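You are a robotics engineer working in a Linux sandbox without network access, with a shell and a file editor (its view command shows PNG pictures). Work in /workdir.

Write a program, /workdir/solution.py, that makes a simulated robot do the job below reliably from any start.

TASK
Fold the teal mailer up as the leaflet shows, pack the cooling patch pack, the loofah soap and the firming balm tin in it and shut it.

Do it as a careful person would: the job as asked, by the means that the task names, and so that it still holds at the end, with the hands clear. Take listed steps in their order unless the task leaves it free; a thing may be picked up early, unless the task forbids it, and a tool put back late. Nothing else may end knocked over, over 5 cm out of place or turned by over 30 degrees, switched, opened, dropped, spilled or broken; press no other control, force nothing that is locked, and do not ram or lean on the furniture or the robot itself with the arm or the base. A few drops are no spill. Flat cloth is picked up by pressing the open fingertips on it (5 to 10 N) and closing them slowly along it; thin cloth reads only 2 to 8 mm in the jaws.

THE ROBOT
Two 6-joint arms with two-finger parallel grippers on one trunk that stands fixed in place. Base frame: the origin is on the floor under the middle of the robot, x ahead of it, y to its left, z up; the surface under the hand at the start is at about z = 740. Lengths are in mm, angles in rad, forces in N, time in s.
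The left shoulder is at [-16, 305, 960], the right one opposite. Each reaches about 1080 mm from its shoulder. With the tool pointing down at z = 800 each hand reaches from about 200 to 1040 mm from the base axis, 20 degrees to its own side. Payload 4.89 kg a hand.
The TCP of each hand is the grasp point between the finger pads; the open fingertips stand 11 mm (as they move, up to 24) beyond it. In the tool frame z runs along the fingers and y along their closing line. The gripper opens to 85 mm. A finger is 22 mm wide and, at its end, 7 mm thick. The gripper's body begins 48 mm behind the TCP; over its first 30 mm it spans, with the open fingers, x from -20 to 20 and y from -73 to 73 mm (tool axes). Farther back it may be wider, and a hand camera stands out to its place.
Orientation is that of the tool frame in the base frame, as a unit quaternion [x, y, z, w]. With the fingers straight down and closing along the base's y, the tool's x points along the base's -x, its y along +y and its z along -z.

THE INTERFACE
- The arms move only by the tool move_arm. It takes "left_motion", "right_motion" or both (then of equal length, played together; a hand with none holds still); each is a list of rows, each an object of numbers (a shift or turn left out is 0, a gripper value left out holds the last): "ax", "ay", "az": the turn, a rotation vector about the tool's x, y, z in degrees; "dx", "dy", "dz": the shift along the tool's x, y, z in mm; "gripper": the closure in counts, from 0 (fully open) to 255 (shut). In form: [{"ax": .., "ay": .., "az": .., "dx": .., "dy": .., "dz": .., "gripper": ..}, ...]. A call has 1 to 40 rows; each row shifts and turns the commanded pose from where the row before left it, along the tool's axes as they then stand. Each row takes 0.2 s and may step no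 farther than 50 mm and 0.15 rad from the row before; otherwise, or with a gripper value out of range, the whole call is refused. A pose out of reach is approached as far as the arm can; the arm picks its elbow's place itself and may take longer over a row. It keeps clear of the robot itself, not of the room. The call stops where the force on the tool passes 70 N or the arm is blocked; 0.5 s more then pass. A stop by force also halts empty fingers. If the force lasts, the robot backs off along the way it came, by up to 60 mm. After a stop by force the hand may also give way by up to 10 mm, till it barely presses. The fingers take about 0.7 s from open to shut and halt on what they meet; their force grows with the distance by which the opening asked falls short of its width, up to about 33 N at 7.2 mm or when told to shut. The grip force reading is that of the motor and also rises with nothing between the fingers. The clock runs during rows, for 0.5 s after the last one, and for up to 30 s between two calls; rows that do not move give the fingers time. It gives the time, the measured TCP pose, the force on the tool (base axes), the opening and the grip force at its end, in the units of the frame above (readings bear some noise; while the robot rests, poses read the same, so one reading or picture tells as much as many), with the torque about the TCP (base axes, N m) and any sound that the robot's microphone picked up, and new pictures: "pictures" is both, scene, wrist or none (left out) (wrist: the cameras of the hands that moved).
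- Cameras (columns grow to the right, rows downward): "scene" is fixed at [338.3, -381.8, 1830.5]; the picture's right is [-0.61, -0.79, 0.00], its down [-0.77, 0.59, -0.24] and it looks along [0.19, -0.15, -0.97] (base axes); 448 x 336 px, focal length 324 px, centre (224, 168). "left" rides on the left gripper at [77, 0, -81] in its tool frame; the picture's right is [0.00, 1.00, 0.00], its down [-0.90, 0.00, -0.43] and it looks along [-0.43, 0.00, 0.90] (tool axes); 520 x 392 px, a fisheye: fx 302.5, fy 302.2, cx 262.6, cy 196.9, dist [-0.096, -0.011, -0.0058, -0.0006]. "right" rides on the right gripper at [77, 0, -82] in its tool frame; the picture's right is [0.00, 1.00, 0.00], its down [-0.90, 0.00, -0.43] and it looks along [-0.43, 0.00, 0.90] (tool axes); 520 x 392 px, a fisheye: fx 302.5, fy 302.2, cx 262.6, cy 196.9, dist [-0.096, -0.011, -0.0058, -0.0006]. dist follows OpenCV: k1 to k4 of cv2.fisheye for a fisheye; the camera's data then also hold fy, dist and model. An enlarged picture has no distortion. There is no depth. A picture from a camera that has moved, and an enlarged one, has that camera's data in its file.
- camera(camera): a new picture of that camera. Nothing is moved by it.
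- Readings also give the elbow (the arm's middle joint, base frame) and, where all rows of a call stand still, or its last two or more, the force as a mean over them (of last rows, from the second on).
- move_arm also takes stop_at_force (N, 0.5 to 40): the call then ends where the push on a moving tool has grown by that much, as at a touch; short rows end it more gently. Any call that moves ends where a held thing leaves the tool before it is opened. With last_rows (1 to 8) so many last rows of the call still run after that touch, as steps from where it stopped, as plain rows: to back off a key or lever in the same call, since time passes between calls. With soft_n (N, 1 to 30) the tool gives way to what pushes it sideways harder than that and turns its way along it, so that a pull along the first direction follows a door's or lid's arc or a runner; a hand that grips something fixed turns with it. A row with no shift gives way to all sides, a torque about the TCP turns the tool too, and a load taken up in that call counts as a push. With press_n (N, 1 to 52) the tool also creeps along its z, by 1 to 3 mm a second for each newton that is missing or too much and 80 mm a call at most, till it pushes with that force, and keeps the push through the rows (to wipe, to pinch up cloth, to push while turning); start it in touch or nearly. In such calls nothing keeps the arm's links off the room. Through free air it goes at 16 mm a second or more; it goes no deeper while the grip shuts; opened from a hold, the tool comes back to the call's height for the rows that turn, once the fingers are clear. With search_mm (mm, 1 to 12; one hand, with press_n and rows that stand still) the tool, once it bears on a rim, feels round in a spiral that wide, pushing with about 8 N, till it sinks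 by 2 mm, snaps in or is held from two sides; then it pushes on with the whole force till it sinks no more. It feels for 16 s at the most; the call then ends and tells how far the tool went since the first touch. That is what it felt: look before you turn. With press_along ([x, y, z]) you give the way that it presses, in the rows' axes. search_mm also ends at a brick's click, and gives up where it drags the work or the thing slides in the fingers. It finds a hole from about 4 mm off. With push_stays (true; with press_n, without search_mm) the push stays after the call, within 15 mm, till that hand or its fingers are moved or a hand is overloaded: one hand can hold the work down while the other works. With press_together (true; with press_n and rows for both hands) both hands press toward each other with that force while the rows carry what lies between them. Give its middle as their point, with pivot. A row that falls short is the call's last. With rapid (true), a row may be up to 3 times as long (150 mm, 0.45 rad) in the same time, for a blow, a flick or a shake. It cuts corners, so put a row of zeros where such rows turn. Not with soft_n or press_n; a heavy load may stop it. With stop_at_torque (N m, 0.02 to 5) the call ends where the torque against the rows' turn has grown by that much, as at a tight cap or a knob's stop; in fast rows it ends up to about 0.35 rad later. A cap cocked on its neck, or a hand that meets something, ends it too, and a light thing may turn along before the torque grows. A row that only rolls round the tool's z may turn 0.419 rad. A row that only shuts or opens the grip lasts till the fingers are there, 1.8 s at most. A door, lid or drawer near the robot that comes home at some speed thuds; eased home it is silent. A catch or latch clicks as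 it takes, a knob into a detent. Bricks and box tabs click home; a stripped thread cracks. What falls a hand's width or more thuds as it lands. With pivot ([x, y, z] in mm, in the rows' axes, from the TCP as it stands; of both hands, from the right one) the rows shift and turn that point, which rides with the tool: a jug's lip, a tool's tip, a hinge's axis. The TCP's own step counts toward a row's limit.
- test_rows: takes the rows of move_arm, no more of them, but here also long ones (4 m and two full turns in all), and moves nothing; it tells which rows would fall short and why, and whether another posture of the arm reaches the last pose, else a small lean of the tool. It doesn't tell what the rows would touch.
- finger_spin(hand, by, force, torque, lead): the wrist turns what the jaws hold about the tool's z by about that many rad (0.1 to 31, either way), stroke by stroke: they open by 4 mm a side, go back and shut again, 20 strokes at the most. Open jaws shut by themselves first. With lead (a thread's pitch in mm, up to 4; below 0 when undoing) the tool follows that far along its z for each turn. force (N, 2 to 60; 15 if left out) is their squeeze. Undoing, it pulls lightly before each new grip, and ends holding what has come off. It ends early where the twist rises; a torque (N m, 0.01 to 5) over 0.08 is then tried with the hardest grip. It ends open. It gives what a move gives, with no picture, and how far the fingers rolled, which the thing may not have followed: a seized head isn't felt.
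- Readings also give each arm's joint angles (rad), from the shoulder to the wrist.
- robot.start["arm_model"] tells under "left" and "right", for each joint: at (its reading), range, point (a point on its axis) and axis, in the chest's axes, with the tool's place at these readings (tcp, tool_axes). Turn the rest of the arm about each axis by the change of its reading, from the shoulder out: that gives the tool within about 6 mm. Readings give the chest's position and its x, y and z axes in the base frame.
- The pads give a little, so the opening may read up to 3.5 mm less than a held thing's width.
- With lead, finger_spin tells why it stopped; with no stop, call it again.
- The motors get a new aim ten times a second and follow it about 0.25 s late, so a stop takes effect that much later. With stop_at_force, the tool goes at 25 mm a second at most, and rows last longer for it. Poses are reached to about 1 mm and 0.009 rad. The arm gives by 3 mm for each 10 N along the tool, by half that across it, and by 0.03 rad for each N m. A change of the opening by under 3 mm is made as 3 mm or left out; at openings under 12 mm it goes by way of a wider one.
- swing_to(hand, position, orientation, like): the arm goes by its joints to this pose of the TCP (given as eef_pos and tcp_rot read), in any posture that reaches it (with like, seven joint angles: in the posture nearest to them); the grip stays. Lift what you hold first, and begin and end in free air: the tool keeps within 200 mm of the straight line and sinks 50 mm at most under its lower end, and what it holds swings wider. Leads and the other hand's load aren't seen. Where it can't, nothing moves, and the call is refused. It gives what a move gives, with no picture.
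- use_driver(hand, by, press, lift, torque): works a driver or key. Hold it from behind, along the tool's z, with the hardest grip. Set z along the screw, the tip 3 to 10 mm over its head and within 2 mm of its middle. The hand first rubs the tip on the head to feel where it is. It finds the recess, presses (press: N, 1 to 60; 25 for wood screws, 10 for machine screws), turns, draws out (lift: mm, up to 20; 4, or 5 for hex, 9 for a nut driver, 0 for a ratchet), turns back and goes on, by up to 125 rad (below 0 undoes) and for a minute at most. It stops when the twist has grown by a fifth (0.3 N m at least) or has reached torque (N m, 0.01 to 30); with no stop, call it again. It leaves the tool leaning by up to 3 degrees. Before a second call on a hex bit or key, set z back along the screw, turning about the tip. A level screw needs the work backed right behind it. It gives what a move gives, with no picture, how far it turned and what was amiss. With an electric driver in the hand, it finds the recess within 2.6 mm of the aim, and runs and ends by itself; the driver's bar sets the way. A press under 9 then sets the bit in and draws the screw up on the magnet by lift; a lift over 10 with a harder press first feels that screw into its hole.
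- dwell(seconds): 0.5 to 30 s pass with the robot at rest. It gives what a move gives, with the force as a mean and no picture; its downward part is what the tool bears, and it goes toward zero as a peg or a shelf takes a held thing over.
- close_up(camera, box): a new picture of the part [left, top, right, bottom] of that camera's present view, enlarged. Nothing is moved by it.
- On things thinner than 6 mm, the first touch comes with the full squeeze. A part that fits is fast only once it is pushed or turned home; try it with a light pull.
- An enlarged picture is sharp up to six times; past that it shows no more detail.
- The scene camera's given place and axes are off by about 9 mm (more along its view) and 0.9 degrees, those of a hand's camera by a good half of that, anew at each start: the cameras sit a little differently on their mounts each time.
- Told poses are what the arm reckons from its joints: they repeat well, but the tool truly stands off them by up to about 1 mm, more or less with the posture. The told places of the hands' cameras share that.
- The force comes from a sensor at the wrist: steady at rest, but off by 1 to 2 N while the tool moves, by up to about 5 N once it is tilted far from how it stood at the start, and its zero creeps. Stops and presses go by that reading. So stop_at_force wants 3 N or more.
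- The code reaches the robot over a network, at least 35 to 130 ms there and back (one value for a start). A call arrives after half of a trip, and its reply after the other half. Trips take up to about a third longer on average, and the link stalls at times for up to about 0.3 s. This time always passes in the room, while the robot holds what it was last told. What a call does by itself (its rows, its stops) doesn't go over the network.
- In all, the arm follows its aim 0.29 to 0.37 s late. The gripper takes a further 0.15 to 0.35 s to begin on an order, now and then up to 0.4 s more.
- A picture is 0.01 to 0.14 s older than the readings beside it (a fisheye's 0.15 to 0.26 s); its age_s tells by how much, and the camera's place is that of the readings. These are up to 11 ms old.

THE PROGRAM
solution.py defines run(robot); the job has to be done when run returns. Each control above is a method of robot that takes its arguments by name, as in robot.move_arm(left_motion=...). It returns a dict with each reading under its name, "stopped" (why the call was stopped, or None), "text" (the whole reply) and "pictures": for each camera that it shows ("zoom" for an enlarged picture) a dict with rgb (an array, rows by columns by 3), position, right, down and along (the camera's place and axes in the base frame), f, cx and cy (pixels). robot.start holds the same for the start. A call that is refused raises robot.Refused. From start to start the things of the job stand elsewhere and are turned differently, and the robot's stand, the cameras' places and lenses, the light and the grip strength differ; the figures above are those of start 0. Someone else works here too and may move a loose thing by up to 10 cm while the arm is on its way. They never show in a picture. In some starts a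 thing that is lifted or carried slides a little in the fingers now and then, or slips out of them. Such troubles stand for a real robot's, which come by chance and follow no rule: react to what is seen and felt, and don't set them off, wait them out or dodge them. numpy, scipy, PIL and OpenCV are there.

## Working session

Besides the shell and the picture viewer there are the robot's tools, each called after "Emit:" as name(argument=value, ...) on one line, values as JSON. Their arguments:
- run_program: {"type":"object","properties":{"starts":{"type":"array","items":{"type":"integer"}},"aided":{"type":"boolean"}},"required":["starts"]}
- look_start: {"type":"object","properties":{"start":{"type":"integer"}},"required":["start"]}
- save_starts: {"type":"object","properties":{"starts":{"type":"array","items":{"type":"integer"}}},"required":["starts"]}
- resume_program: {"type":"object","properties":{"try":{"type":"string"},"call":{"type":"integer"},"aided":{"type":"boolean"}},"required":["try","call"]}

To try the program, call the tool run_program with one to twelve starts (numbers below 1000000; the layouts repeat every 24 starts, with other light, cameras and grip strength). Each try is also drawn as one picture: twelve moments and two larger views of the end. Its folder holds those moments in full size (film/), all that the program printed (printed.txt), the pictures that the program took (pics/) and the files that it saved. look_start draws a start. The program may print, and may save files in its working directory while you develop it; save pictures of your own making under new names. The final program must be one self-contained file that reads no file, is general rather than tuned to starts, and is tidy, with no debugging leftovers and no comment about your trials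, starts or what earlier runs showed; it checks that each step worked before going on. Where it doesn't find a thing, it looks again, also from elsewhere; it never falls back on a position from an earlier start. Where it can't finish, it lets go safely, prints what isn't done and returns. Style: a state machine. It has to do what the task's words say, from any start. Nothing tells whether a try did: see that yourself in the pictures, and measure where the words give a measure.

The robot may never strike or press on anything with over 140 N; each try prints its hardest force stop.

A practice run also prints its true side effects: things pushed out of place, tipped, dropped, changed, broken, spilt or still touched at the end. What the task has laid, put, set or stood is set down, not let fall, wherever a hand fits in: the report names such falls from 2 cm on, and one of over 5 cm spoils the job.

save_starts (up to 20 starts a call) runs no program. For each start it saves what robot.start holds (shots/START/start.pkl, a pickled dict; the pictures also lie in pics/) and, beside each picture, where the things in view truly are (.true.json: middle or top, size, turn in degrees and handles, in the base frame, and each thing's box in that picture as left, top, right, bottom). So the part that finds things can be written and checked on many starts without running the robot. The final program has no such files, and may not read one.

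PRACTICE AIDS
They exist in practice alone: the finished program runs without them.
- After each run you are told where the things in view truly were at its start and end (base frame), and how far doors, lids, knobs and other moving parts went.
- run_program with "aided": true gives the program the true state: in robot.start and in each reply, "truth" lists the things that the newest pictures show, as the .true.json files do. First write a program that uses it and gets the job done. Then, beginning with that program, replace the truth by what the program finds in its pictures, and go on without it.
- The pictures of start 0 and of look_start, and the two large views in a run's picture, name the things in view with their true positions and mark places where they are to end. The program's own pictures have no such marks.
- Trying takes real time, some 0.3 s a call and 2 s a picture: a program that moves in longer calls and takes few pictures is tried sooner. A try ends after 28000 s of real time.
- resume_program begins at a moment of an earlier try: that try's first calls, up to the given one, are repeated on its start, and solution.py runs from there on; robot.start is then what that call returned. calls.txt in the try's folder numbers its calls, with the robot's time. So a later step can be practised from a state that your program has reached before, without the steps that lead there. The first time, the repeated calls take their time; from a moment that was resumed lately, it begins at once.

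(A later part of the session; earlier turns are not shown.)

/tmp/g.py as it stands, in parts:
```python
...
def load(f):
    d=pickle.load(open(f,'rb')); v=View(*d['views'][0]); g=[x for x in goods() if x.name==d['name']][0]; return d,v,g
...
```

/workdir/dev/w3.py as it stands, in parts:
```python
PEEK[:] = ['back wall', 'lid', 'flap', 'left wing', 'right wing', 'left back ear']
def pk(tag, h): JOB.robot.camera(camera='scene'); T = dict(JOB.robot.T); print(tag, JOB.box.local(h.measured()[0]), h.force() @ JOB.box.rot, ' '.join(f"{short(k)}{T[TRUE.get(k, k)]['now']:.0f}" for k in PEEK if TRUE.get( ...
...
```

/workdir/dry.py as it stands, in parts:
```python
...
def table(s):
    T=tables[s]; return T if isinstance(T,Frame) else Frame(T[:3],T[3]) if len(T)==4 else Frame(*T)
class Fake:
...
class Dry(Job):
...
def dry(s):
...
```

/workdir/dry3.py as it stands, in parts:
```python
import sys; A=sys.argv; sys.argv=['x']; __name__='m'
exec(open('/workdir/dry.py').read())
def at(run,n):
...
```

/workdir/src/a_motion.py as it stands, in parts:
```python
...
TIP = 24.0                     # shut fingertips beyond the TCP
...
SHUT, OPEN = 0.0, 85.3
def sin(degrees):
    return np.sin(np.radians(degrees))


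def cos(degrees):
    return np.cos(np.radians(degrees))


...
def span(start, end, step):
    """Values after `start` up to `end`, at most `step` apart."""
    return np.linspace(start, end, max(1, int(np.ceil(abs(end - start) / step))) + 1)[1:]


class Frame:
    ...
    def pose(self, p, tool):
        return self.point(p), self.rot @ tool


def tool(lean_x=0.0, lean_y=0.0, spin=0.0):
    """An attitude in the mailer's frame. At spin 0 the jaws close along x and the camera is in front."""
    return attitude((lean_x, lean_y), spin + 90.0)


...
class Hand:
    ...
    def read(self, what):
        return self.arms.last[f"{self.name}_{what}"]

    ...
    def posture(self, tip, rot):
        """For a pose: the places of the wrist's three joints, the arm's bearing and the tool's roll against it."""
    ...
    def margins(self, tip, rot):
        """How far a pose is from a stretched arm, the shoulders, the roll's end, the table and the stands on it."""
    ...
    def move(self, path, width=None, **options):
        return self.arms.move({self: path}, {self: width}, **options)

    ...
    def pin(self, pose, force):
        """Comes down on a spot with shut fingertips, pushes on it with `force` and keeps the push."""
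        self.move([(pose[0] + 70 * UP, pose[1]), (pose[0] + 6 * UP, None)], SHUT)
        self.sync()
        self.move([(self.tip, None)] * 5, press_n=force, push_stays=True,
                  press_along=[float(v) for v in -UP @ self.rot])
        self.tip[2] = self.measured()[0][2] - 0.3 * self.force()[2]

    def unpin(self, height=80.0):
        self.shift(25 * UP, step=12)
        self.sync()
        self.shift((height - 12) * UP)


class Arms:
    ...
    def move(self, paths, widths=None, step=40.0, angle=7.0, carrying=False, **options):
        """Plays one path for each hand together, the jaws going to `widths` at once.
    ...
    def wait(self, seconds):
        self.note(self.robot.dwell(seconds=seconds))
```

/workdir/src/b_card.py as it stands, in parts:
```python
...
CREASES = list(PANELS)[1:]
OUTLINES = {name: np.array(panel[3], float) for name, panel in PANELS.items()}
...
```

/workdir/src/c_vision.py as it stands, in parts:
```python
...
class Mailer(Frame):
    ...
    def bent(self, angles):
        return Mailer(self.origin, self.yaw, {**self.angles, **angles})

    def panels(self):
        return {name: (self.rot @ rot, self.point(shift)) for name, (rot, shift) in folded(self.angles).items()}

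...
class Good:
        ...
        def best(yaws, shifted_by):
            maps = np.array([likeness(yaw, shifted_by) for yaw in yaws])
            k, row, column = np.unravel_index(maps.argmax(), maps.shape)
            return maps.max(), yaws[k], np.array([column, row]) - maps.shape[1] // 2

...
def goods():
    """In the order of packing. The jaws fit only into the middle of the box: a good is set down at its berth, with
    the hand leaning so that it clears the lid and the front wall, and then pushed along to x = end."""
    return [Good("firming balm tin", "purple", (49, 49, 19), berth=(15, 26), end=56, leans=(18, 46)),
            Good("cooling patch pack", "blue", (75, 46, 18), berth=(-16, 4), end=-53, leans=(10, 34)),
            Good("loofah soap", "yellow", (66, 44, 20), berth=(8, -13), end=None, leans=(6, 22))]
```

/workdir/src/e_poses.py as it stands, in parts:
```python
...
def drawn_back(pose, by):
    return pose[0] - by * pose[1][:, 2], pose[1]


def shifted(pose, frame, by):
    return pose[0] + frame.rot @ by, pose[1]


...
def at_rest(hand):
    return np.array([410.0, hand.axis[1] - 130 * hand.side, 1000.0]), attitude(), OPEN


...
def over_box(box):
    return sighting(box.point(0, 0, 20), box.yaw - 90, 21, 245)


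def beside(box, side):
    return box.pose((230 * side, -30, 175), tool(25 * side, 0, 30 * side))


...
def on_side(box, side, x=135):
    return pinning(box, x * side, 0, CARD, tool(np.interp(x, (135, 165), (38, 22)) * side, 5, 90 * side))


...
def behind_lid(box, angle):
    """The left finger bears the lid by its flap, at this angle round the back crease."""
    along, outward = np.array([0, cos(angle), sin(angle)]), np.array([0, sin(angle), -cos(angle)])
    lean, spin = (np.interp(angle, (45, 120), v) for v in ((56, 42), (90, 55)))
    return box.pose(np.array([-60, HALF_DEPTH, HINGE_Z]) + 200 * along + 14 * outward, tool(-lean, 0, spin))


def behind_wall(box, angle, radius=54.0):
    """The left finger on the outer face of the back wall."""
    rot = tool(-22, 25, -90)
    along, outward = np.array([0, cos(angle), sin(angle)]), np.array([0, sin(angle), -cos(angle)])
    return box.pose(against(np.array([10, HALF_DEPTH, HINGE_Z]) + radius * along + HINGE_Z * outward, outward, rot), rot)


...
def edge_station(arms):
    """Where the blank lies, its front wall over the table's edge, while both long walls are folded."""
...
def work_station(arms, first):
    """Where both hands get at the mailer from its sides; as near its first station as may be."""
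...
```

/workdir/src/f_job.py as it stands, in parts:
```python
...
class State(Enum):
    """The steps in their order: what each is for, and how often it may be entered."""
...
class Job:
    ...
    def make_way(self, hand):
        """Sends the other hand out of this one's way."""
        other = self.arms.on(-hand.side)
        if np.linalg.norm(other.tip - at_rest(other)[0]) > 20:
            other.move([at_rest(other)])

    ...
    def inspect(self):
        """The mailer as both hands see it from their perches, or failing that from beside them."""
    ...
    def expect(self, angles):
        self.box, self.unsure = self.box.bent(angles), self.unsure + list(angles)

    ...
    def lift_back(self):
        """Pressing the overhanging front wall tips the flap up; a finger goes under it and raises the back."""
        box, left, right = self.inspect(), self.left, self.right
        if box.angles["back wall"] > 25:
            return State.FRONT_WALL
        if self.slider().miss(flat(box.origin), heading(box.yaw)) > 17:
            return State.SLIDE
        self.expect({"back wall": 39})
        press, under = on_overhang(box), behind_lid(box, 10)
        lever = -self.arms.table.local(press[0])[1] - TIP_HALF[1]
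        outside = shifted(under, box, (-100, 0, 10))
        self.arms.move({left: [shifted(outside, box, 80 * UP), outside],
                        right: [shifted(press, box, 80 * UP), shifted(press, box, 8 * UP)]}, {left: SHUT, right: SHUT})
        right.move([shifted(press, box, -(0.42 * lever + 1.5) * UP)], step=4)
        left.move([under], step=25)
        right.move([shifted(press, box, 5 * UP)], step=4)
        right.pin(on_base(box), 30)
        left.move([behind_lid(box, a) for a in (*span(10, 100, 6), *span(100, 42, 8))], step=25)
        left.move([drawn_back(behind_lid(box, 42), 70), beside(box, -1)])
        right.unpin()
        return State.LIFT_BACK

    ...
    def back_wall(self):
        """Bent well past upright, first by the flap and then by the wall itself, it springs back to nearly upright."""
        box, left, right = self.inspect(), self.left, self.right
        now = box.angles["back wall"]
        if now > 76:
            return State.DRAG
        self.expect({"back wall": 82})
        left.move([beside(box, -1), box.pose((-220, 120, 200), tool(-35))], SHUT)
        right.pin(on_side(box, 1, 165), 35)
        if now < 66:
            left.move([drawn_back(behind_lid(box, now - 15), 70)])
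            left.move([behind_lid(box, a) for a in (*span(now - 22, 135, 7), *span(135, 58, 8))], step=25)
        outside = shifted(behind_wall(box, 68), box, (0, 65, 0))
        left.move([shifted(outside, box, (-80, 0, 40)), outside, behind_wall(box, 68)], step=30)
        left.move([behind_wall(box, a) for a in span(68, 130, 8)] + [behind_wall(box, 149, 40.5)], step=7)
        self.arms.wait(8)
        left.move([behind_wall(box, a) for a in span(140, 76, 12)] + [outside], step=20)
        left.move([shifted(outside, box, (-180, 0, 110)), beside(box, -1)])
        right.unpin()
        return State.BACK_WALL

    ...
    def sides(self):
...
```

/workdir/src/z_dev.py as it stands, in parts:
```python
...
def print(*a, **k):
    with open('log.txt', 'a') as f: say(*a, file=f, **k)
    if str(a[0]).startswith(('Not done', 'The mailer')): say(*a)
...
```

```bash
cd /workdir && cat dry.py; grep -n "SIDES\|EARS" -A2 runs/053_start32/log.txt | head -50
```

```text
"""dry run of the folding states on a kinematic fake: margins of every commanded row"""
import sys,pickle,glob,json,numpy as np,collections
exec(''.join(open(f).read() for f in sorted(glob.glob('/workdir/src/[a-f]_*.py'))))
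np.set_printoptions(precision=0,suppress=True,linewidth=200)
tables=pickle.load(open('/workdir/tables.pkl','rb'))
def table(s):
    T=tables[s]; return T if isinstance(T,Frame) else Frame(T[:3],T[3]) if len(T)==4 else Frame(*T)
class Fake:
    class Refused(Exception): pass
    def __init__(f,s):
        f.start=pickle.load(open(f'/workdir/shots/{s}/start.pkl','rb')); f.r=dict(f.start); f.r['text']=''; f.log=[]; f.tag=''; f.t=0
    def move_arm(f,**k):
        import inspect
        fr=[x for x in inspect.stack(0) if x.function not in ('move_arm','move','shift','set_grip','touch','pin','unpin','look')][0]
        for h in f.job.arms.both:
            rows=k.get(h.name+'_motion') or []
            p=np.array(f.r[h.name+'_eef_pos']); R=Rotation.from_quat(f.r[h.name+'_tcp_rot']).as_matrix()
            for i,w in enumerate(rows):
                d=np.array([w['dx'],w['dy'],w['dz']]); a=np.array([w['ax'],w['ay'],w['az']])
                if np.linalg.norm(d)>50 or np.linalg.norm(a)>8.59: print('   TOO FAR',fr.function,fr.lineno,i,np.linalg.norm(d),np.linalg.norm(a))
                p=p+R@d; R=R@Rotation.from_rotvec(a,degrees=True).as_matrix()
                tip=p+TIP*R[:,2]; f.log.append((fr.function,fr.lineno,h.name,h.margins(tip,R),h.posture(tip,R),tip,R))
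                f.r[h.name+'_grip_width']=max(OPEN*(1-w['gripper']/255),3)
            f.r[h.name+'_eef_pos']=p; f.r[h.name+'_tcp_rot']=Rotation.from_matrix(R).as_quat()
        f.t+=0.2*max(len(k.get(h+'_motion') or []) for h in ('left','right'))+0.6
        return f.r
    def dwell(f,seconds): f.t+=seconds; return f.r
class Dry(Job):
    def view(s,name): return None
    def recognise(s,views,least): s.unsure=[]; return True
def dry(s):
    f=Fake(s); J=f.job=Dry(f); J.arms.table=table(s)
    J.at_edge=edge_station(J.arms); J.at_work=work_station(J.arms,J.at_edge); J.box=J.at_edge.bent({c:0.0 for c in CREASES})
    J.arms.move({h:[at_rest(h)] for h in J.arms.both}); f.log.clear()
    J.slider=lambda: type('S',(),dict(miss=lambda *a:0))()
    J.lift_back(); J.front_wall(); J.back_wall(); J.drag(); J.ears(); J.ears(); J.sides(); J.locked={'right'}; J.sides(); J.locked={'right','left'}; J.sides()
    for h in J.arms.both: J.make_way(h); h.move([over_box(J.box)]); h.move([beside(J.box,h.side)])
    J.wings(); J.wings(); J.flap(); J.lid(); J.inspect()
    return J,f
NAMES=['stretch','shoulder','roll','table','stands']
if __name__=='__main__':
    for s in map(int,sys.argv[1:]) if sys.argv[1:] else range(24):
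        J,f=dry(s); T=J.arms.table
        line=f"{s} edge {T.local(J.at_edge.origin)[0]:.0f} work {T.local(J.at_work.origin)[:2]} {J.at_work.yaw-T.yaw:.0f} t{f.t:.0f} |"
        for k,n in enumerate(NAMES):
            w=min(f.log,key=lambda e:e[3][k])
            if w[3][k]<15: line+=f" {n} {w[3][k]:.0f} {w[2][0]}:{w[0]}"
        print(line)
50:#124 t=311 EARS
51:#137 t=350 EARS
52-  #140 see at [647.8 -74.6] -66.8 n=225 0.82 err [ 0.5 -0.5] 0.2 FW78/79 BW88/71 L12/28 F6/1 LFE87/84 LBE78/78 LWi-2/28 RBE-8/-0 RWT3/1 RIW4/0
53:#153 t=391 EARS
54-  #156 see at [648.3 -75.1] -66.8 n=221 0.81 err [ 1.2 -0.1] 0.2 FW79/81 BW87/70 L13/28 F9/1 LFE87/84 LBE79/78 LWi-2/28 LIW3/1 RFE78/81 RBE69/76 RWi-2/28 ROW-3/0 RWT3/1 RIW4/0
55:#156 t=393 SIDES
56-   #173 TXT right hand out of reach, approached as far as the arm can: row 1 (row 1: the arm can't take that pose from this posture; short by 0.0 mm and 0.07 rad)
57-Setback while trying to roll both sides over till they lock: a pose is out of reach
58:#176 t=450 SIDES
59-  #179 see at [647.  -90.8] -69.2 n=170 0.76 err [5.2 0.2] 0.8 FW84/83 BW87/66 L14/26 F9/1 LFE86/84 LBE78/78 LWi-3/28 LWT4/1 LIW4/1 RFE91/82 RBE90/76 RWi-2/62 ROW56/53 RWT52/33 RIW93/66
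60-Setback while trying to roll both sides over till they lock: the right side is left half rolled
61:#182 t=459 SIDES
62-  #185 see at [645.9 -88.3] -69.1 n=116 0.64 err [2.5 0. ] 0.9 FW82/83 BW88/66 L14/26 F9/1 LFE85/84 LBE76/78 LWi-3/28 LWT4/1 LIW4/1 RFE91/82 RBE90/76 RWi-0/62 ROW49/53 RWT48/33 RIW93/66
63-  REJECTED
--
66:#189 t=464 SIDES
67-Setback while trying to roll both sides over till they lock: the right side is left half rolled
68:#189 t=464 SIDES
69-Setback while trying to roll both sides over till they lock: the right side is left half rolled
70:#189 t=464 SIDES
71-Setback while trying to roll both sides over till they lock: the right side is left half rolled
72:#189 t=464 SIDES
73-Setback while trying to roll both sides over till they lock: the right side is left half rolled
74-Not done: roll both sides over till they lock; pack the goods; fold the lid's wings in; bend the flap; shut the lid
```

View /workdir/runs/055_start27/film.png

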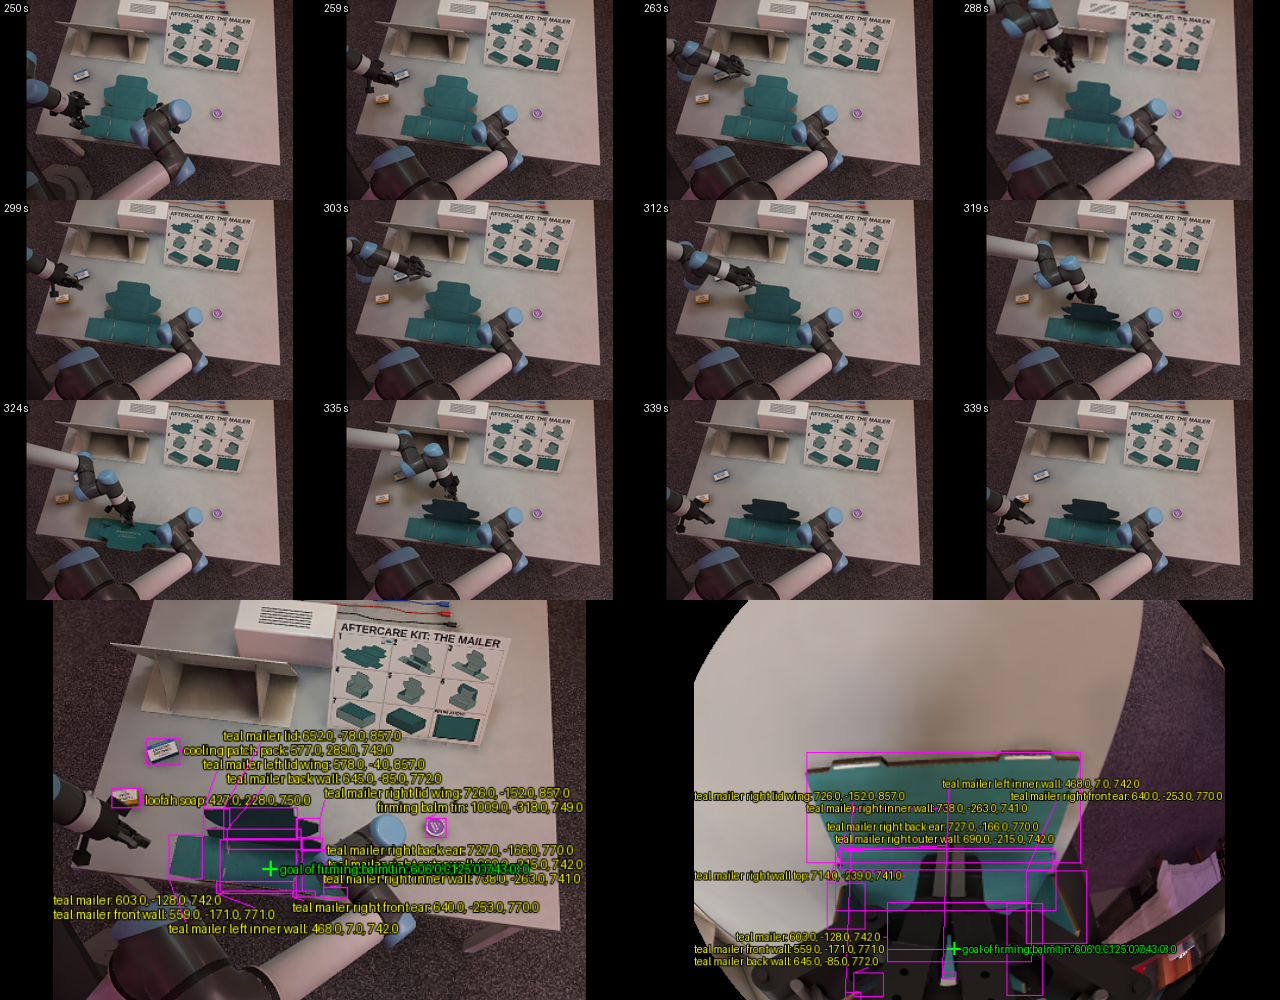

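```bash
cd /workdir && cat > clr.py <<'EOF'
"""clearance of the gripper's body (not the last 25 mm of the fingers) from the mailer's panels, for every call of a dry run"""
import sys; args=sys.argv[1:]; sys.argv=sys.argv[:1]
src=open('/workdir/dry.py').read().split("if __name__")[0]; exec(src)
def cloud(width):
    P=[]
    for h in np.arange(-24,250,6.):
        if h<100:
            y=np.interp(h,(-24,-16.1,-16,20,65,80,100),(7.5,7.5,12.5,32,63,50,38))+width/2*np.interp(h,(0,65),(1,0.24))
            x=np.interp(h,(-24,40,60,100),(11,14,20,25))
            P+=[(a*x,b,h) for a in (-1,0,1) for b in np.linspace(-y,y,9) if abs(b)>=width/2-1 or h>45]
        else:
            r=38 if h<150 else 48
            P+=[(r*cos(t),r*sin(t),h) for t in range(0,360,20)]
    P+=[(x,y,h) for x in np.linspace(40,100,7) for y in (-22,0,22) for h in (87,105,122) if x>60 or h>100]
    P+=[(x,y,h) for x in (-32,-44,-56) for y in (-17,0,17) for h in (87,105,124)]
    P=np.array(P); return np.column_stack([P[:,0],P[:,1],-P[:,2]-TIP]),P[:,2]
def poly_dist(q,O):
    a,b=O,np.roll(O,-1,0); d=b-a
    t=np.clip(((q[:,None]-a)*d).sum(-1)/(d*d).sum(-1),0,1); dist=np.linalg.norm(q[:,None]-a-t[...,None]*d,axis=-1).min(1)
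    ins=((((a[:,1]>q[:,1:2])!=(b[:,1]>q[:,1:2]))&(q[:,0:1]<d[:,0]*(q[:,1:2]-a[:,1])/(d[:,1]+1e-12)+a[:,0])).sum(1)%2)==1
    return np.where(ins,0,dist)
def clear(box,tip,R,width,skip=()):
    P,h=cloud(width); W=tip+P@R.T; best=(1e9,)
    for n,(rot,sh) in box.panels().items():
        if any(k in n for k in skip): continue
        L=(W-sh)@rot; d=np.hypot(poly_dist(L[:,:2],OUTLINES[n]),np.maximum(np.abs(L[:,2]-1.5)-1.5,0)); k=d.argmin()
        if d[k]<best[0]: best=(d[k],n,h[k],P[k,0])
    return best
def trace(J,f,call,variants,skip=()):
    """runs call(); prints for each move the clearance row by row (least over the variants of the angles)"""
    box=J.box; rows=[]; old=f.move_arm
    def mv(**k):
        import inspect
        fr=[x for x in inspect.stack(0) if x.function not in ('mv','move','shift','set_grip','touch','pin','unpin','look')][0]
        n=len(f.log); r=old(**k)
        for name in ('left','right'):
            mine=[e for e in f.log[n:] if e[2]==name]; ws=[OPEN*(1-w['gripper']/255) for w in k.get(name+'_motion') or []]
            if not mine: continue
            c=[min(clear(box.bent(v),e[5],e[6],w,skip) for v in variants) for e,w in zip(mine,ws)]
            w=min(c)
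            if w[0]<25: print(f"  {fr.function}:{fr.lineno} {name} min {w[0]:.0f} {w[1]} h{w[2]:.0f} x{w[3]:.0f} |",' '.join(f"{min(x[0],99):.0f}" for x in c))
        return r
    f.move_arm=mv; call(); f.move_arm=old
def fresh(s):
    f=Fake(s); J=f.job=Dry(f); J.arms.table=table(s)
    J.at_edge=edge_station(J.arms); J.at_work=work_station(J.arms,J.at_edge); J.box=J.at_edge.bent({c:0.0 for c in CREASES})
    J.arms.move({h:[at_rest(h)] for h in J.arms.both}); f.log.clear()
    J.slider=lambda: type('S',(),dict(miss=lambda *a:0))()
    return J,f
if __name__=='__main__':
    J,f=fresh(int(args[0])); want=args[1:]
    def go(name,call,variants,skip=()):
        if want and name not in want: return call()
        print(name,variants); trace(J,f,call,variants,skip)
    BW=lambda *a:[{'back wall':x} for x in a]
    go('lift',J.lift_back,BW(33,39,45),('base','front','outer','inner','top'))
    go('front',J.front_wall,[{'front wall':80}],('base',))
    go('back',J.back_wall,BW(48,55,62,70),('base','outer','inner','top'))
    go('drag',J.drag,BW(78,86)); go('ears',J.ears,BW(78,86),('base','outer','inner','top')); go('ears',J.ears,BW(78,86),('base','outer','inner','top'))
    go('sides',J.sides,BW(78,88),('base','outer','inner','top','front')); J.locked={'right'}; go('sides',J.sides,BW(82,90),('base','outer','inner','top','front')); J.locked={'right','left'}; J.sides()
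    for h in J.arms.both: J.make_way(h); go('over',lambda:(h.move([over_box(J.box)]),h.move([beside(J.box,h.side)])),[{}])
    go('wings',J.wings,[{}]); go('wings',J.wings,[{}]); go('flap',J.flap,[{}]); go('lid',J.lid,[{}]); go('end',J.inspect,[{}])
EOF
python3 clr.py 3 lift front back drag ears sides over
```

```text
lift [{'back wall': 33}, {'back wall': 39}, {'back wall': 45}]
  lift_back:1328 left min 11 left wing h60 x20 | 57 43 29 18 11
  lift_back:1331 left min 0 flap h-24 x-11 | 14 11 0 0 0 0 0 18 38 58 78 96 99 99 99 99 99 99 99 95 85 73 62 50 38 25 13 0 0 0 0
  lift_back:1332 left min 7 flap h-24 x11 | 7 41 46 53 52 53 58 64 72 81 92 99 99 99 99 99 99 99 99 99
front [{'front wall': 80}]
  front_wall:1346 right min 19 back wall h-12 x12 | 99 99 99 98 89 66 41 19
  front_wall:1346 right min 19 back wall h-12 x12 | 19 19 19 19 19
  front_wall:1348 left min 0 front wall h-24 x-11 | 57 55 54 52 49 46 42 38 33 27 22 16 10 4 0 1 1 0 1 0 0 0 1 4 5 6
  front_wall:1350 left min 0 front wall h-18 x-11 | 4 2 0 0 1 0 2 0 3 10 14 18 26 37 48 59
  front_wall:1351 right min 23 back wall h-24 x11 | 23 29 36
back [{'back wall': 48}, {'back wall': 55}, {'back wall': 62}, {'back wall': 70}]
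  back_wall:1365 left min 0 flap h-24 x-11 | 51 39 28 24 8 0 0 0 0 0 2 24 46 68 87 99 99 97 83 90 99 99 99 99 98 89 79 68 56 44 32 19 7 0 0 0 0 0 0
  back_wall:1367 left min 0 back wall h-24 x-11 | 0 0 0 0 0 0 0 0 0 0 0 0 0 0 0 0 0 0 0 0 0 0 0 0 0 0 0 0 0 0 0 0
  back_wall:1368 left min 0 back wall h-24 x-11 | 0 0 0 0 0 0 0 0 0 0 0 0 0 0 0 0 0 0 0
  back_wall:1370 left min 0 back wall h-24 x-11 | 0 0 0 0 0 0 0 0 0 0 0
  back_wall:1371 left min 0 left wing h-24 x-11 | 0 0 0 0 21 47 46 46 51 60 73 89 99 99 99 99
drag [{'back wall': 78}, {'back wall': 86}]
  drag:1383 right min 20 front wall h0 x-12 | 33 22 21 20
  drag:1384 right min 0 front wall h-24 x-11 | 0 0 0 0 0
  drag:1388 right min 0 front wall h-24 x0 | 0 0 0 4 10 17 7 0
  drag:1390 right min 0 lid h48 x-16 | 0 0 0 0 0
  drag:1391 right min 1 lid h66 x-21 | 1 9
ears [{'back wall': 78}, {'back wall': 86}]
  ears:1411 left min 0 left front ear h0 x-12 | 99 99 99 99 99 97 87 78 69 61 32 12 0
  ears:1412 left min 0 left front ear h-24 x-11 | 0 0 0 0 0 0 0 0 1 3 4 3 0 0 0 0 0
  ears:1414 left min 0 left front ear h30 x0 | 0 0 1 3 2 1 9 20 35 55 76
  ears:1411 left min 0 left back ear h0 x0 | 73 53 51 31 9 0
  ears:1412 left min 0 left back ear h-24 x-11 | 0 0 0 0 0 0 0 0 0 1 2 0 0 0 0 0 0
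  ears:1414 left min 0 left back ear h6 x-12 | 0 0 0 2 1 0 7 18 34 49 58
ears [{'back wall': 78}, {'back wall': 86}]
  ears:1407 left min 24 left back ear h-24 x-11 | 84 75 55 36 30 25 24
  ears:1407 left min 24 left back ear h-24 x-11 | 24 24 24 24 24
  ears:1411 right min 0 right front ear h0 x-12 | 99 99 99 99 99 97 87 78 69 61 32 12 0
  ears:1412 right min 0 right front ear h-24 x-11 | 0 0 0 0 0 0 0 0 1 3 4 3 0 0 0 0 0
  ears:1414 right min 0 right front ear h30 x0 | 0 0 1 3 2 1 9 20 35 55 76
  ears:1411 right min 0 right back ear h0 x0 | 73 53 51 31 9 0
  ears:1412 right min 0 right back ear h-24 x-11 | 0 0 0 0 0 0 0 0 0 1 2 0 0 0 0 0 0
  ears:1414 right min 0 right back ear h6 x-12 | 0 0 0 2 1 0 7 18 34 49 58
  ears:1416 left min 24 left back ear h-24 x-11 | 24 24 24
sides [{'back wall': 78}, {'back wall': 88}]
  roll_over:1458 right min 18 flap h87 x-56 | 99 96 91 87 83 79 77 75 72 67 63 58 52 48 46 47 49 51 52 50 50 53 38 27 20 18
  roll_over:1461 right min 11 right back ear h-24 x-11 | 41 38 34 30 27 25 21 18 15 12 12 11 11 11
  square_back:1469 left min 12 flap h18 x13 | 63 64 68 74 77 78 77 76 74 74 75 77 81 55 37 33 37 40 16 12
  square_back:1471 left min 0 flap h-24 x-11 | 4 0 1 0 0 3 0 1 3 0 7
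  square_back:1472 left min 0 flap h-24 x0 | 2 0 13 37 33 35 53
  lock:1486 right min 7 right back ear h-24 x-11 | 10 10 9 8 8 7 7 7 7
  pinch:1479 right min 8 right back ear h-24 x-11 | 8 8 8 8 8 8 8 8
  pinch:1481 right min 7 right back ear h-24 x-11 | 7 7 7 7 7 7 7
  lock:1489 left min 0 flap h87 x-56 | 42 41 36 11 0 0
  lock:1491 left min 0 flap h124 x-56 | 0 0 0 0 0 0 0 0 0 0 0
  pinch:1479 right min 8 right back ear h-24 x-11 | 8 8 8 8 8 8 8 8
  pinch:1481 right min 7 right back ear h-24 x-11 | 7 7 7 7 7 7 7
  lock:1493 left min 0 flap h124 x-56 | 0 0 0 0
  pinch:1479 right min 8 right back ear h-24 x-11 | 8 8 8 8 8 8 8 8
  pinch:1481 right min 7 right back ear h-24 x-11 | 7 7 7 7 7 7 7
  lock:1491 left min 0 flap h124 x-56 | 0 0 0 0 0 0 0 0 0 0
  pinch:1479 right min 8 right back ear h-24 x-11 | 8 8 8 8 8 8 8 8
  pinch:1481 right min 7 right back ear h-24 x-11 | 7 7 7 7 7 7 7
  lock:1493 left min 0 flap h124 x-56 | 0 0 0 0
  pinch:1479 right min 8 right back ear h-24 x-11 | 8 8 8 8 8 8 8 8
  pinch:1481 right min 7 right back ear h-24 x-11 | 7 7 7 7 7 7 7
  lock:1491 left min 0 flap h124 x-56 | 0 0 0 0 0 0 0 0 0 0 0
  pinch:1479 right min 8 right back ear h-24 x-11 | 8 8 8 8 8 8 8 8
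  pinch:1481 right min 7 right back ear h-24 x-11 | 7 7 7 7 7 7 7
  lock:1493 left min 0 flap h124 x-56 | 0 0 0 0
  pinch:1479 right min 8 right back ear h-24 x-11 | 8 8 8 8 8 8 8 8
  pinch:1481 right min 7 right back ear h-24 x-11 | 7 7 7 7 7 7 7
  lock:1491 left min 0 flap h124 x-56 | 0 0 0 0 0 0 0 0 0 0 0 0
  pinch:1479 right min 8 right back ear h-24 x-11 | 8 8 8 8 8 8 8 8
  pinch:1481 right min 7 right back ear h-24 x-11 | 7 7 7 7 7 7 7
  lock:1493 left min 0 flap h124 x-56 | 0 0 0 0 0
  pinch:1479 right min 8 right back ear h-24 x-11 | 8 8 8 8 8 8 8 8
  pinch:1481 right min 7 right back ear h-24 x-11 | 7 7 7 7 7 7 7
  lock:1491 left min 0 flap h124 x-56 | 0 0 0 0 0 0 0 0 0 0 0 0
  pinch:1479 right min 8 right back ear h-24 x-11 | 8 8 8 8 8 8 8 8
  pinch:1481 right min 7 right back ear h-24 x-11 | 7 7 7 7 7 7 7
  lock:1493 left min 0 flap h124 x-56 | 0 0 0 0 0
  pinch:1479 right min 8 right back ear h-24 x-11 | 8 8 8 8 8 8 8 8
  pinch:1481 right min 7 right back ear h-24 x-11 | 7 7 7 7 7 7 7
  lock:1491 left min 0 flap h124 x-56 | 0 0 0 0 0 0 0 0 0 0 0 0 0
  pinch:1479 right min 8 right back ear h-24 x-11 | 8 8 8 8 8 8 8 8
  pinch:1481 right min 7 right back ear h-24 x-11 | 7 7 7 7 7 7 7
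  lock:1493 left min 0 flap h124 x-56 | 0 0 0 0 0
  pinch:1479 right min 8 right back ear h-24 x-11 | 8 8 8 8 8 8 8 8
  pinch:1481 right min 7 right back ear h-24 x-11 | 7 7 7 7 7 7 7
  lock:1497 left min 0 flap h87 x-56 | 0 5 11 17 37 62 75
  sides:1441 right min 9 right back ear h-24 x-11 | 9 9 9 9 9
sides [{'back wall': 82}, {'back wall': 90}]
  roll_over:1458 left min 11 flap h87 x-56 | 98 95 91 87 83 79 76 72 68 64 60 55 48 44 42 42 44 46 47 43 43 46 35 23 13 11
  roll_over:1460 left min 24 flap h87 x-56 | 24 38 52 58 60 56 53 50 47 45 43 42 41 42 43 45
  roll_over:1461 left min 10 left back ear h-24 x-11 | 41 38 34 31 27 24 20 17 14 11 11 10 10 10
  lock:1486 left min 7 left back ear h-24 x-11 | 9 9 8 8 7 7 7 7 7
  pinch:1479 left min 7 left back ear h-24 x-11 | 7 7 7 7 7 7 7 7
  pinch:1481 left min 7 left back ear h-24 x-11 | 7 7 7 7 7 7 7
  lock:1489 right min 0 lid h87 x-44 | 51 45 39 35 31 28 26 25 23 18 14 11 10 3 0
  lock:1491 right min 0 left back ear h-24 x-11 | 0 0 0 0 0 0 0 0 0 0 0
  pinch:1479 left min 7 left back ear h-24 x-11 | 7 7 7 7 7 7 7 7
  pinch:1481 left min 7 left back ear h-24 x-11 | 7 7 7 7 7 7 7
  lock:1493 right min 0 lid h87 x-44 | 0 0 0 0
  pinch:1479 left min 7 left back ear h-24 x-11 | 7 7 7 7 7 7 7 7
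  pinch:1481 left min 7 left back ear h-24 x-11 | 7 7 7 7 7 7 7
  lock:1491 right min 0 left back ear h-24 x-11 | 0 0 0 0 0 0 0 0 0 0
  pinch:1479 left min 7 left back ear h-24 x-11 | 7 7 7 7 7 7 7 7
  pinch:1481 left min 7 left back ear h-24 x-11 | 7 7 7 7 7 7 7
  lock:1493 right min 0 lid h87 x-44 | 0 0 0 0
  pinch:1479 left min 7 left back ear h-24 x-11 | 7 7 7 7 7 7 7 7
  pinch:1481 left min 7 left back ear h-24 x-11 | 7 7 7 7 7 7 7
  lock:1491 right min 0 left back ear h-24 x-11 | 0 0 0 0 0 0 0 0 0 0 0
  pinch:1479 left min 7 left back ear h-24 x-11 | 7 7 7 7 7 7 7 7
  pinch:1481 left min 7 left back ear h-24 x-11 | 7 7 7 7 7 7 7
  lock:1493 right min 0 left back ear h-24 x-11 | 0 0 0 0
  pinch:1479 left min 7 left back ear h-24 x-11 | 7 7 7 7 7 7 7 7
  pinch:1481 left min 7 left back ear h-24 x-11 | 7 7 7 7 7 7 7
  lock:1491 right min 0 left back ear h-24 x-11 | 0 0 0 0 0 0 0 0 0 0 0 0
  pinch:1479 left min 7 left back ear h-24 x-11 | 7 7 7 7 7 7 7 7
  pinch:1481 left min 7 left back ear h-24 x-11 | 7 7 7 7 7 7 7
  lock:1493 right min 0 left back ear h-24 x-11 | 0 0 0 0 0
  pinch:1479 left min 7 left back ear h-24 x-11 | 7 7 7 7 7 7 7 7
  pinch:1481 left min 7 left back ear h-24 x-11 | 7 7 7 7 7 7 7
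  lock:1491 right min 0 left back ear h-24 x-11 | 0 0 0 0 0 0 0 0 0 0 0 0
  pinch:1479 left min 7 left back ear h-24 x-11 | 7 7 7 7 7 7 7 7
  pinch:1481 left min 7 left back ear h-24 x-11 | 7 7 7 7 7 7 7
  lock:1493 right min 0 left back ear h-24 x-11 | 0 0 0 0 0
  pinch:1479 left min 7 left back ear h-24 x-11 | 7 7 7 7 7 7 7 7
  pinch:1481 left min 7 left back ear h-24 x-11 | 7 7 7 7 7 7 7
  lock:1491 right min 0 left back ear h-24 x-11 | 0 0 0 0 0 0 0 0 0 0 0 0 0
  pinch:1479 left min 7 left back ear h-24 x-11 | 7 7 7 7 7 7 7 7
  pinch:1481 left min 7 left back ear h-24 x-11 | 7 7 7 7 7 7 7
  lock:1493 right min 0 left back ear h-24 x-11 | 0 0 0 0 0
  pinch:1479 left min 7 left back ear h-24 x-11 | 7 7 7 7 7 7 7 7
  pinch:1481 left min 7 left back ear h-24 x-11 | 7 7 7 7 7 7 7
  lock:1497 right min 0 flap h87 x-56 | 2 0 3 9 32 59 69
  sides:1441 left min 9 left back ear h-24 x-11 | 9 9 9 9 9
  sides:1442 left min 25 left back ear h-24 x-11 | 25 56 91
over [{}]
over [{}]
```

```bash
cd /workdir && python3 - <<'EOF'
import re
p='src/f_job.py'; s=open(p).read()
old=s[s.index("        left.move([beside(box, -1), box.pose((-220, 120, 200), tool(-35))], SHUT)"):s.index("        right.unpin()\n        return State.BACK_WALL")]
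new='''        left.move([beside(box, -1), box.pose((-220, 120, 200), tool(-35))], SHUT)
        right.pin(on_side(box, 1, 165), 35)
        if now < 66:
            left.move([drawn_back(behind_lid(box, now - 15), 70)])
            left.move([behind_lid(box, a) for a in (*span(now - 22, 135, 7), *span(135, 42, 8))], step=25)
        clear, first = box.pose((-110, 250, 125), tool(-28, 12, -90)), behind_wall(box, 68)
        left.move([clear, shifted(first, box, (0, 135, 5)), first], step=25)
        left.move([behind_wall(box, a) for a in span(68, 130, 8)] + [behind_wall(box, 149, 40.5)], step=7)
        self.arms.wait(8)
        left.move([behind_wall(box, a) for a in span(140, 76, 12)] + [shifted(first, box, (0, 85, 0))], step=20)
        left.move([shifted(first, box, (-180, 85, 110)), beside(box, -1)])
'''
s=s.replace(old,new); open(p,'w').write(s)
EOF
python3 clr.py 3 back wings flap lid end; python3 dry.py
```

```text
back [{'back wall': 48}, {'back wall': 55}, {'back wall': 62}, {'back wall': 70}]
  back_wall:1365 left min 0 flap h-24 x-11 | 51 39 28 24 8 0 0 0 0 0 2 24 46 68 87 99 99 97 83 90 99 99 99 99 98 88 78 67 55 43 31 18 5 0 0 0 0 0 0 0
  back_wall:1365 left min 0 flap h-24 x11 | 0 0 0
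  back_wall:1367 left min 0 back wall h-24 x-11 | 3 5 8 12 16 19 22 23 24 24 23 23 23 24 25 26 28 31 34 37 39 40 41 43 44 47 49 33 18 4 0 0 0 0 0 0 0 0 0
  back_wall:1368 left min 0 back wall h-24 x-11 | 0 0 0 0 0 0 0 0 0 0 0 0 0 0 0 0 0 0 0
  back_wall:1370 left min 0 back wall h-24 x-11 | 0 0 0 0 0 0 0 0 0 0 0 0
  back_wall:1371 left min 0 flap h30 x0 | 0 0 0 8 31 56 51 50 51 58 69 84 99 99 99 99
wings [{}]
  wings:1589 left min 3 left wing h60 x0 | 66 51 35 20 3
  wings:1589 left min 3 left wing h60 x0 | 3 3 3 3 3
  wings:1590 right min 17 right wing h0 x12 | 99 83 68 57 50 47 19 17
  wings:1591 right min 0 right wing h-24 x-11 | 8 0 2 0 3 0 4 10 15 18 20 21 22 22 21 17 13 8 3
  wings:1593 right min 11 flap h54 x-18 | 11 18 21 22 20 15 17 19 34 54 75
  wings:1595 left min 7 left wing h54 x0 | 7 12 16
wings [{}]
  wings:1589 right min 5 right wing h-24 x-11 | 66 32 5 6 11
  wings:1589 right min 11 right wing h-6 x-12 | 11 11 11 11 11
  wings:1590 left min 17 left wing h0 x12 | 99 83 68 57 50 47 19 17
  wings:1591 left min 0 left wing h-24 x-11 | 8 0 2 0 3 0 4 10 15 18 20 21 22 22 21 17 13 8 3
  wings:1593 left min 11 flap h54 x-18 | 11 18 21 22 20 15 17 19 34 54 75
  wings:1595 right min 8 right wing h-18 x-11 | 10 8 8
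  wings:1595 right min 5 right wing h-24 x-11 | 5 23
flap [{}]
  flap:1604 right min 5 right wing h-24 x-11 | 66 32 5 6 11
  flap:1604 right min 11 right wing h-6 x-12 | 11 11 11 11 11
  flap:1606 left min 20 flap h0 x12 | 21 20 20
  flap:1607 left min 0 flap h-24 x-11 | 0 0 0 0 0
  flap:1608 left min 0 flap h-24 x-11 | 0 0 0 0 0 0 0 0 0 0 0 0 0 0 0
  flap:1610 left min 0 flap h-24 x-11 | 0 0 0 0 4
  flap:1611 left min 0 flap h-24 x-11 | 0 0 0 0 0
  flap:1612 left min 18 flap h-24 x-11 | 18 48
  flap:1613 right min 8 right wing h-18 x-11 | 10 8 8
  flap:1613 right min 5 right wing h-24 x-11 | 5 23
lid [{}]
  lid:1625 right min 5 right wing h-24 x-11 | 43 32 5 6 11
  lid:1625 right min 11 right wing h-6 x-12 | 11 11 11 11 11
  lid:1628 left min 6 flap h-24 x-11 | 50 48 43 34 40 21 6
  lid:1629 left min 0 flap h-18 x-11 | 0 0 0 0 3 4 0 0 2 1
  lid:1636 left min 0 flap h-6 x-12 | 0 0 0 0 0 0 0 0 0 0 0 0 0 0 0 0 0 0 1 0 0 0 0 0 1 5 8 11 14 16 12 8 4 5 11 17 24 30 36 36
  lid:1640 left min 6 flap h42 x15 | 9 6
  lid:1641 right min 8 right wing h-18 x-11 | 10 8 8
  lid:1641 right min 5 right wing h-24 x-11 | 5 23
end [{}]
0 edge 130 work [190. 200.] 0 t587 | shoulder -7 r:inspect
1 edge 500 work [460. 140.] -24 t587 | stands 6 l:back_wall
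2 edge 160 work [180. 100.] 0 t586 |
3 edge 460 work [460. 140.] -24 t588 | stands -32 l:back_wall
4 edge 130 work [190. 140.] 0 t587 | shoulder -10 r:sides
5 edge 560 work [520. 140.] -24 t588 | stands -17 l:back_wall
6 edge 140 work [180. 200.] 0 t587 | shoulder -10 r:inspect
7 edge 560 work [520. 140.] -24 t588 | stands -17 l:back_wall
8 edge 520 work [520. 140.] -24 t588 | stands -28 l:back_wall
9 edge 590 work [570. 120.] -24 t588 |
10 edge 620 work [580. 140.] -24 t588 | stands 8 l:back_wall
11 edge 140 work [180. 220.] 0 t587 | shoulder -13 r:inspect
12 edge 510 work [470. 140.] -24 t588 | stands -19 l:back_wall
13 edge 130 work [190. 200.] 0 t587 | shoulder -10 r:inspect
14 edge 490 work [450. 140.] -32 t590 | stretch 10 r:back_wall
15 edge 190 work [190. 100.] 0 t585 |
16 edge 130 work [190. 200.] 0 t587 | shoulder -7 r:inspect
17 edge 440 work [400. 120.] -24 t588 |
18 edge 150 work [190. 200.] 0 t587 | shoulder -5 r:inspect
19 edge 140 work [180. 200.] 0 t587 | shoulder -7 r:inspect
20 edge 550 work [530. 140.] -32 t590 | stretch 14 r:back_wall
21 edge 500 work [500. 140.] -24 t588 | stands -34 l:back_wall
22 edge 500 work [500. 140.] -24 t588 | stands -29 l:back_wall
23 edge 140 work [180. 200.] 0 t587 | shoulder -9 r:inspect
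```

```bash
cd /workdir && cat > /tmp/t1.py <<'EOF'
import sys; sys.argv=sys.argv[:1]
exec(open('/workdir/clr.py').read().split("if __name__=='__main__':\n    J,f")[0].replace("args=sys.argv[1:];",""))
for s in (0,2,3,5,9,14,15,21):
    J,f=fresh(s); box=J.at_edge; h=J.left
    line=f"{s}:"
    for sp in (90,70,55,-90):
        rot=tool(-22,25,sp); m=[h.margins(*box.pose(p,rot)) for p in ((10,70,55),(10,28,34))]
        line+=f" sp{sp} {np.min(m,0)}"
    print(line, [round(h.posture(*behind_lid(box,a))[2]) for a in (10,45,100,135)])
EOF
python3 /tmp/t1.py
```

```text
0: sp90 [277. 278. 305. 544. 365.] sp70 [277. 278. 405. 544. 365.] sp55 [277. 278. 480. 544. 365.] sp-90 [277. 278. 506. 544. 365.] [97, 98, 79, 77]
2: sp90 [159. 371. 292. 544. 365.] sp70 [159. 371. 392. 544. 365.] sp55 [159. 371. 467. 544. 365.] sp-90 [159. 371. 520. 544. 365.] [106, 108, 88, 84]
3: sp90 [226. 359.  60. 484. 207.] sp70 [226. 359. 160. 484. 207.] sp55 [226. 359. 235. 484. 207.] sp-90 [226. 359. 741. 484. 207.] [152, 155, 140, 140]
5: sp90 [193. 389.  80. 495. 226.] sp70 [193. 389. 180. 495. 226.] sp55 [193. 389. 255. 495. 226.] sp-90 [193. 389. 722. 495. 226.] [150, 153, 137, 136]
9: sp90 [220. 356. 136. 527. 284.] sp70 [220. 356. 236. 527. 284.] sp55 [220. 356. 311. 527. 284.] sp-90 [220. 356. 667. 527. 284.] [139, 142, 126, 126]
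14: sp90 [235. 337. 174. 544. 322.] sp70 [235. 337. 274. 544. 322.] sp55 [235. 337. 349. 544. 322.] sp-90 [235. 337. 630. 544. 322.] [131, 134, 117, 118]
15: sp90 [196. 355. 324. 544. 365.] sp70 [196. 355. 424. 544. 365.] sp55 [196. 355. 499. 544. 365.] sp-90 [196. 355. 489. 544. 365.] [96, 96, 76, 72]
21: sp90 [225. 360.  58. 483. 205.] sp70 [225. 360. 158. 483. 205.] sp55 [225. 360. 233. 483. 205.] sp-90 [225. 360. 743. 483. 205.] [153, 156, 141, 140]
```

```bash
cd /workdir && python3 - <<'EOF'
p='src/f_job.py'; s=open(p).read()
old=s[s.index("        if now < 66:\n            left.move([drawn_back(behind_lid(box, now - 15), 70)])"):s.index("        right.unpin()\n        return State.BACK_WALL")]
new='''        left.move([drawn_back(behind_lid(box, now - 15), 70)])
        left.move([behind_lid(box, a) for a in span(now - 22, 105, 7)], step=25)
        left.move([behind_wall(box, 105, 200), behind_wall(box, 105)], step=15)
        left.move([behind_wall(box, a) for a in span(105, 130, 8)] + [behind_wall(box, 149, 40.5)], step=7)
        self.arms.wait(8)
        outside = shifted(behind_wall(box, 68), box, (0, 55, 0))
        left.move([behind_wall(box, a) for a in span(140, 76, 12)] + [outside], step=20)
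        left.move([shifted(outside, box, (-200, 0, 110)), beside(box, -1)])
'''
s=s.replace(old,new)
s=s.replace('''        self.expect({"back wall": 82})
        left.move([beside''','''        self.expect({"back wall": 82})
        left.move([beside''')
open(p,'w').write(s)
p='src/e_poses.py'; s=open(p).read()
s=s.replace("    rot = tool(-22, 25, -90)\n","    rot = tool(-22, 25, 80)\n"); open(p,'w').write(s)
p='clr.py'; s=open(p).read()
s=s.replace("go('back',J.back_wall,BW(48,55,62,70)","go('back',J.back_wall,BW(*map(int,os.environ.get('BW','82').split()))").replace("import sys;","import sys,os;"); open(p,'w').write(s)
EOF
BW="105" python3 clr.py 3 back; BW="74 86" python3 clr.py 3 back;  BW="39" python3 clr.py 3 back; python3 dry.py | cut -c1-120 | grep -v "|$"
```

```text
back [{'back wall': 105}]
  inspect:1142 left min 13 flap h-24 x-11 | 57 54 56 62 63 53 43 33 24 20 17 13 22 36 51 66 66 66
  inspect:1142 right min 0 lid h6 x0 | 0 10 13 35 66 66 66 66 66 66 66 66 66 66 66 66 66 66
  back_wall:1362 right min 18 right wing h-24 x-11 | 44 41 18 18 29 32 21
  back_wall:1362 right min 21 right wing h87 x-56 | 21 21 21 21 21
  back_wall:1364 left min 0 flap h-12 x12 | 99 99 99 99 99 99 99 99 99 90 75 58 38 18 0
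  back_wall:1365 left min 0 flap h-24 x-11 | 0 0 0 1 1 0 0 0 0 0 0 0 0 0 0 0
  back_wall:1366 left min 0 back wall h-24 x-11 | 0 0 0 0 0 0 0
  back_wall:1369 left min 0 back wall h-24 x-11 | 0 0 0 0 7 18 28 43 57 72 87
  back_wall:1371 right min 21 right wing h87 x-56 | 21 23 27
back [{'back wall': 74}, {'back wall': 86}]
  inspect:1142 right min 0 flap h36 x-14 | 0 4 22 41 69 69 69 69 69 69 69 69 69 69 69 69 69 69
  back_wall:1364 left min 0 flap h-24 x-11 | 91 85 84 75 65 55 43 29 12 0 0 0 0 5 25
  back_wall:1365 left min 0 back wall h-18 x-11 | 18 11 6 3 1 0 0 0 0 0 0 0 0 0 0 0
  back_wall:1366 left min 0 back wall h-12 x-12 | 0 0 0 0 0 0 0
  back_wall:1369 left min 0 back wall h-24 x-11 | 0 0 0 0 0 0 0 0 0 4 19
  back_wall:1370 left min 12 flap h66 x21 | 14 12 29 33 39 64 61 59 57 58 61 63 65 69 74 78 82 87 94 99 99 99 99
back [{'back wall': 39}]
  back_wall:1364 left min 0 flap h-24 x-11 | 33 27 17 5 0 0 14 37 60 81 99 99 99 99 99
  back_wall:1365 left min 20 lid h66 x-21 | 99 99 99 99 99 99 99 99 99 99 86 73 60 46 33 20
  back_wall:1366 left min 14 lid h66 x-21 | 23 25 27 28 23 19 14
  back_wall:1369 left min 0 lid h-24 x-11 | 21 28 25 21 15 7 0 0 0 0 0
  back_wall:1370 left min 0 lid h-24 x-11 | 0 0 10 27 51 81 87 94 99 99 99 99 99 99 99 99 99 99 99 99 99 99 99
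0 edge 130 work [190. 200.] 0 t575 | shoulder -7 r:inspect
4 edge 130 work [190. 140.] 0 t575 | shoulder -10 r:sides
6 edge 140 work [180. 200.] 0 t575 | shoulder -10 r:inspect
11 edge 140 work [180. 220.] 0 t575 | shoulder -13 r:inspect
13 edge 130 work [190. 200.] 0 t575 | shoulder -10 r:inspect
14 edge 490 work [450. 140.] -32 t578 | stretch 10 r:back_wall
16 edge 130 work [190. 200.] 0 t575 | shoulder -7 r:inspect
18 edge 150 work [190. 200.] 0 t575 | shoulder -5 r:inspect
19 edge 140 work [180. 200.] 0 t575 | shoulder -7 r:inspect
20 edge 550 work [530. 140.] -32 t578 | stretch 14 r:back_wall
23 edge 140 work [180. 200.] 0 t575 | shoulder -9 r:inspect
```

```bash
cd /workdir && for s in 26 28 38 44 45 46; do echo == $s; grep -h -A1 "lock True\|PACK" runs/053_start$s/log.txt | grep -o "lock.*\|[LR]\(OW\|WT\|IW\)[0-9-]*/[0-9-]*" | tr '\n' ' '; echo; done; python3 - <<'EOF'
import pickle,glob
for s in (26,28,38,44,45,46):
    f=sorted(glob.glob(f'/workdir/runs/053_start{s}/rec_*.pkl'))[-1]; T=pickle.load(open(f,'rb'))['truth']
    print(s,{k:round(v['now']) for k,v in T.items() if 'now' in v})
EOF
```

```text
== 26
lock True 9 9 lock True 9 10** 
== 28
lock True 9 9 lock True 9 10** 
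== 38
lock True 9 9 lock True 9 10** 
== 44
lock True 9 9 lock True 9 10** 
== 45
lock True 9 9 9 9 lock True 9 10** 
== 46
lock True 9 9 lock True 20 10 10** 
26 {'front wall': 89, 'left inner wall': 86, 'right front ear': 90, 'left front ear': 90, 'left wall top': 94, 'right outer wall': 90, 'left outer wall': 90, 'right wall top': 94, 'right inner wall': 86, 'back wall': 91, 'left back ear': 90, 'right back ear': 90, 'lid': 91, 'left lid wing': 90, 'right lid wing': 90, 'tuck flap': 88}
28 {'left outer wall': 90, 'left front ear': 90, 'left wall top': 94, 'front wall': 89, 'left back ear': 90, 'left inner wall': 86, 'back wall': 91, 'right front ear': 90, 'right outer wall': 90, 'left lid wing': 90, 'lid': 92, 'right back ear': 90, 'right wall top': 82, 'tuck flap': 88, 'right inner wall': 98, 'right lid wing': 91}
38 {'right front ear': 90, 'front wall': 89, 'right inner wall': 97, 'right wall top': 82, 'left inner wall': 96, 'right outer wall': 90, 'left front ear': 90, 'left wall top': 83, 'left outer wall': 90, 'right back ear': 90, 'left back ear': 90, 'back wall': 91, 'lid': 91, 'right lid wing': 91, 'left lid wing': 91, 'tuck flap': 88}
44 {'left inner wall': 92, 'left front ear': 90, 'right front ear': 90, 'left wall top': 88, 'left outer wall': 90, 'right inner wall': 99, 'right wall top': 80, 'right outer wall': 90, 'front wall': 89, 'left back ear': 90, 'right back ear': 90, 'back wall': 91, 'lid': 91, 'right lid wing': 90, 'tuck flap': 89, 'left lid wing': 90}
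45 {'right front ear': 90, 'front wall': 89, 'right outer wall': 90, 'right wall top': 88, 'right inner wall': 91, 'right back ear': 90, 'left front ear': 90, 'left inner wall': 86, 'back wall': 91, 'left wall top': 94, 'left outer wall': 90, 'right lid wing': 92, 'left back ear': 90, 'lid': 91, 'left lid wing': 89, 'tuck flap': 88}
46 {'right front ear': 90, 'front wall': 89, 'right outer wall': 90, 'right wall top': 81, 'right inner wall': 99, 'left inner wall': 86, 'left wall top': 94, 'left front ear': 90, 'right back ear': 90, 'left outer wall': 90, 'back wall': 91, 'left back ear': 90, 'lid': 91, 'left lid wing': 89, 'right lid wing': 91, 'tuck flap': 88}
```

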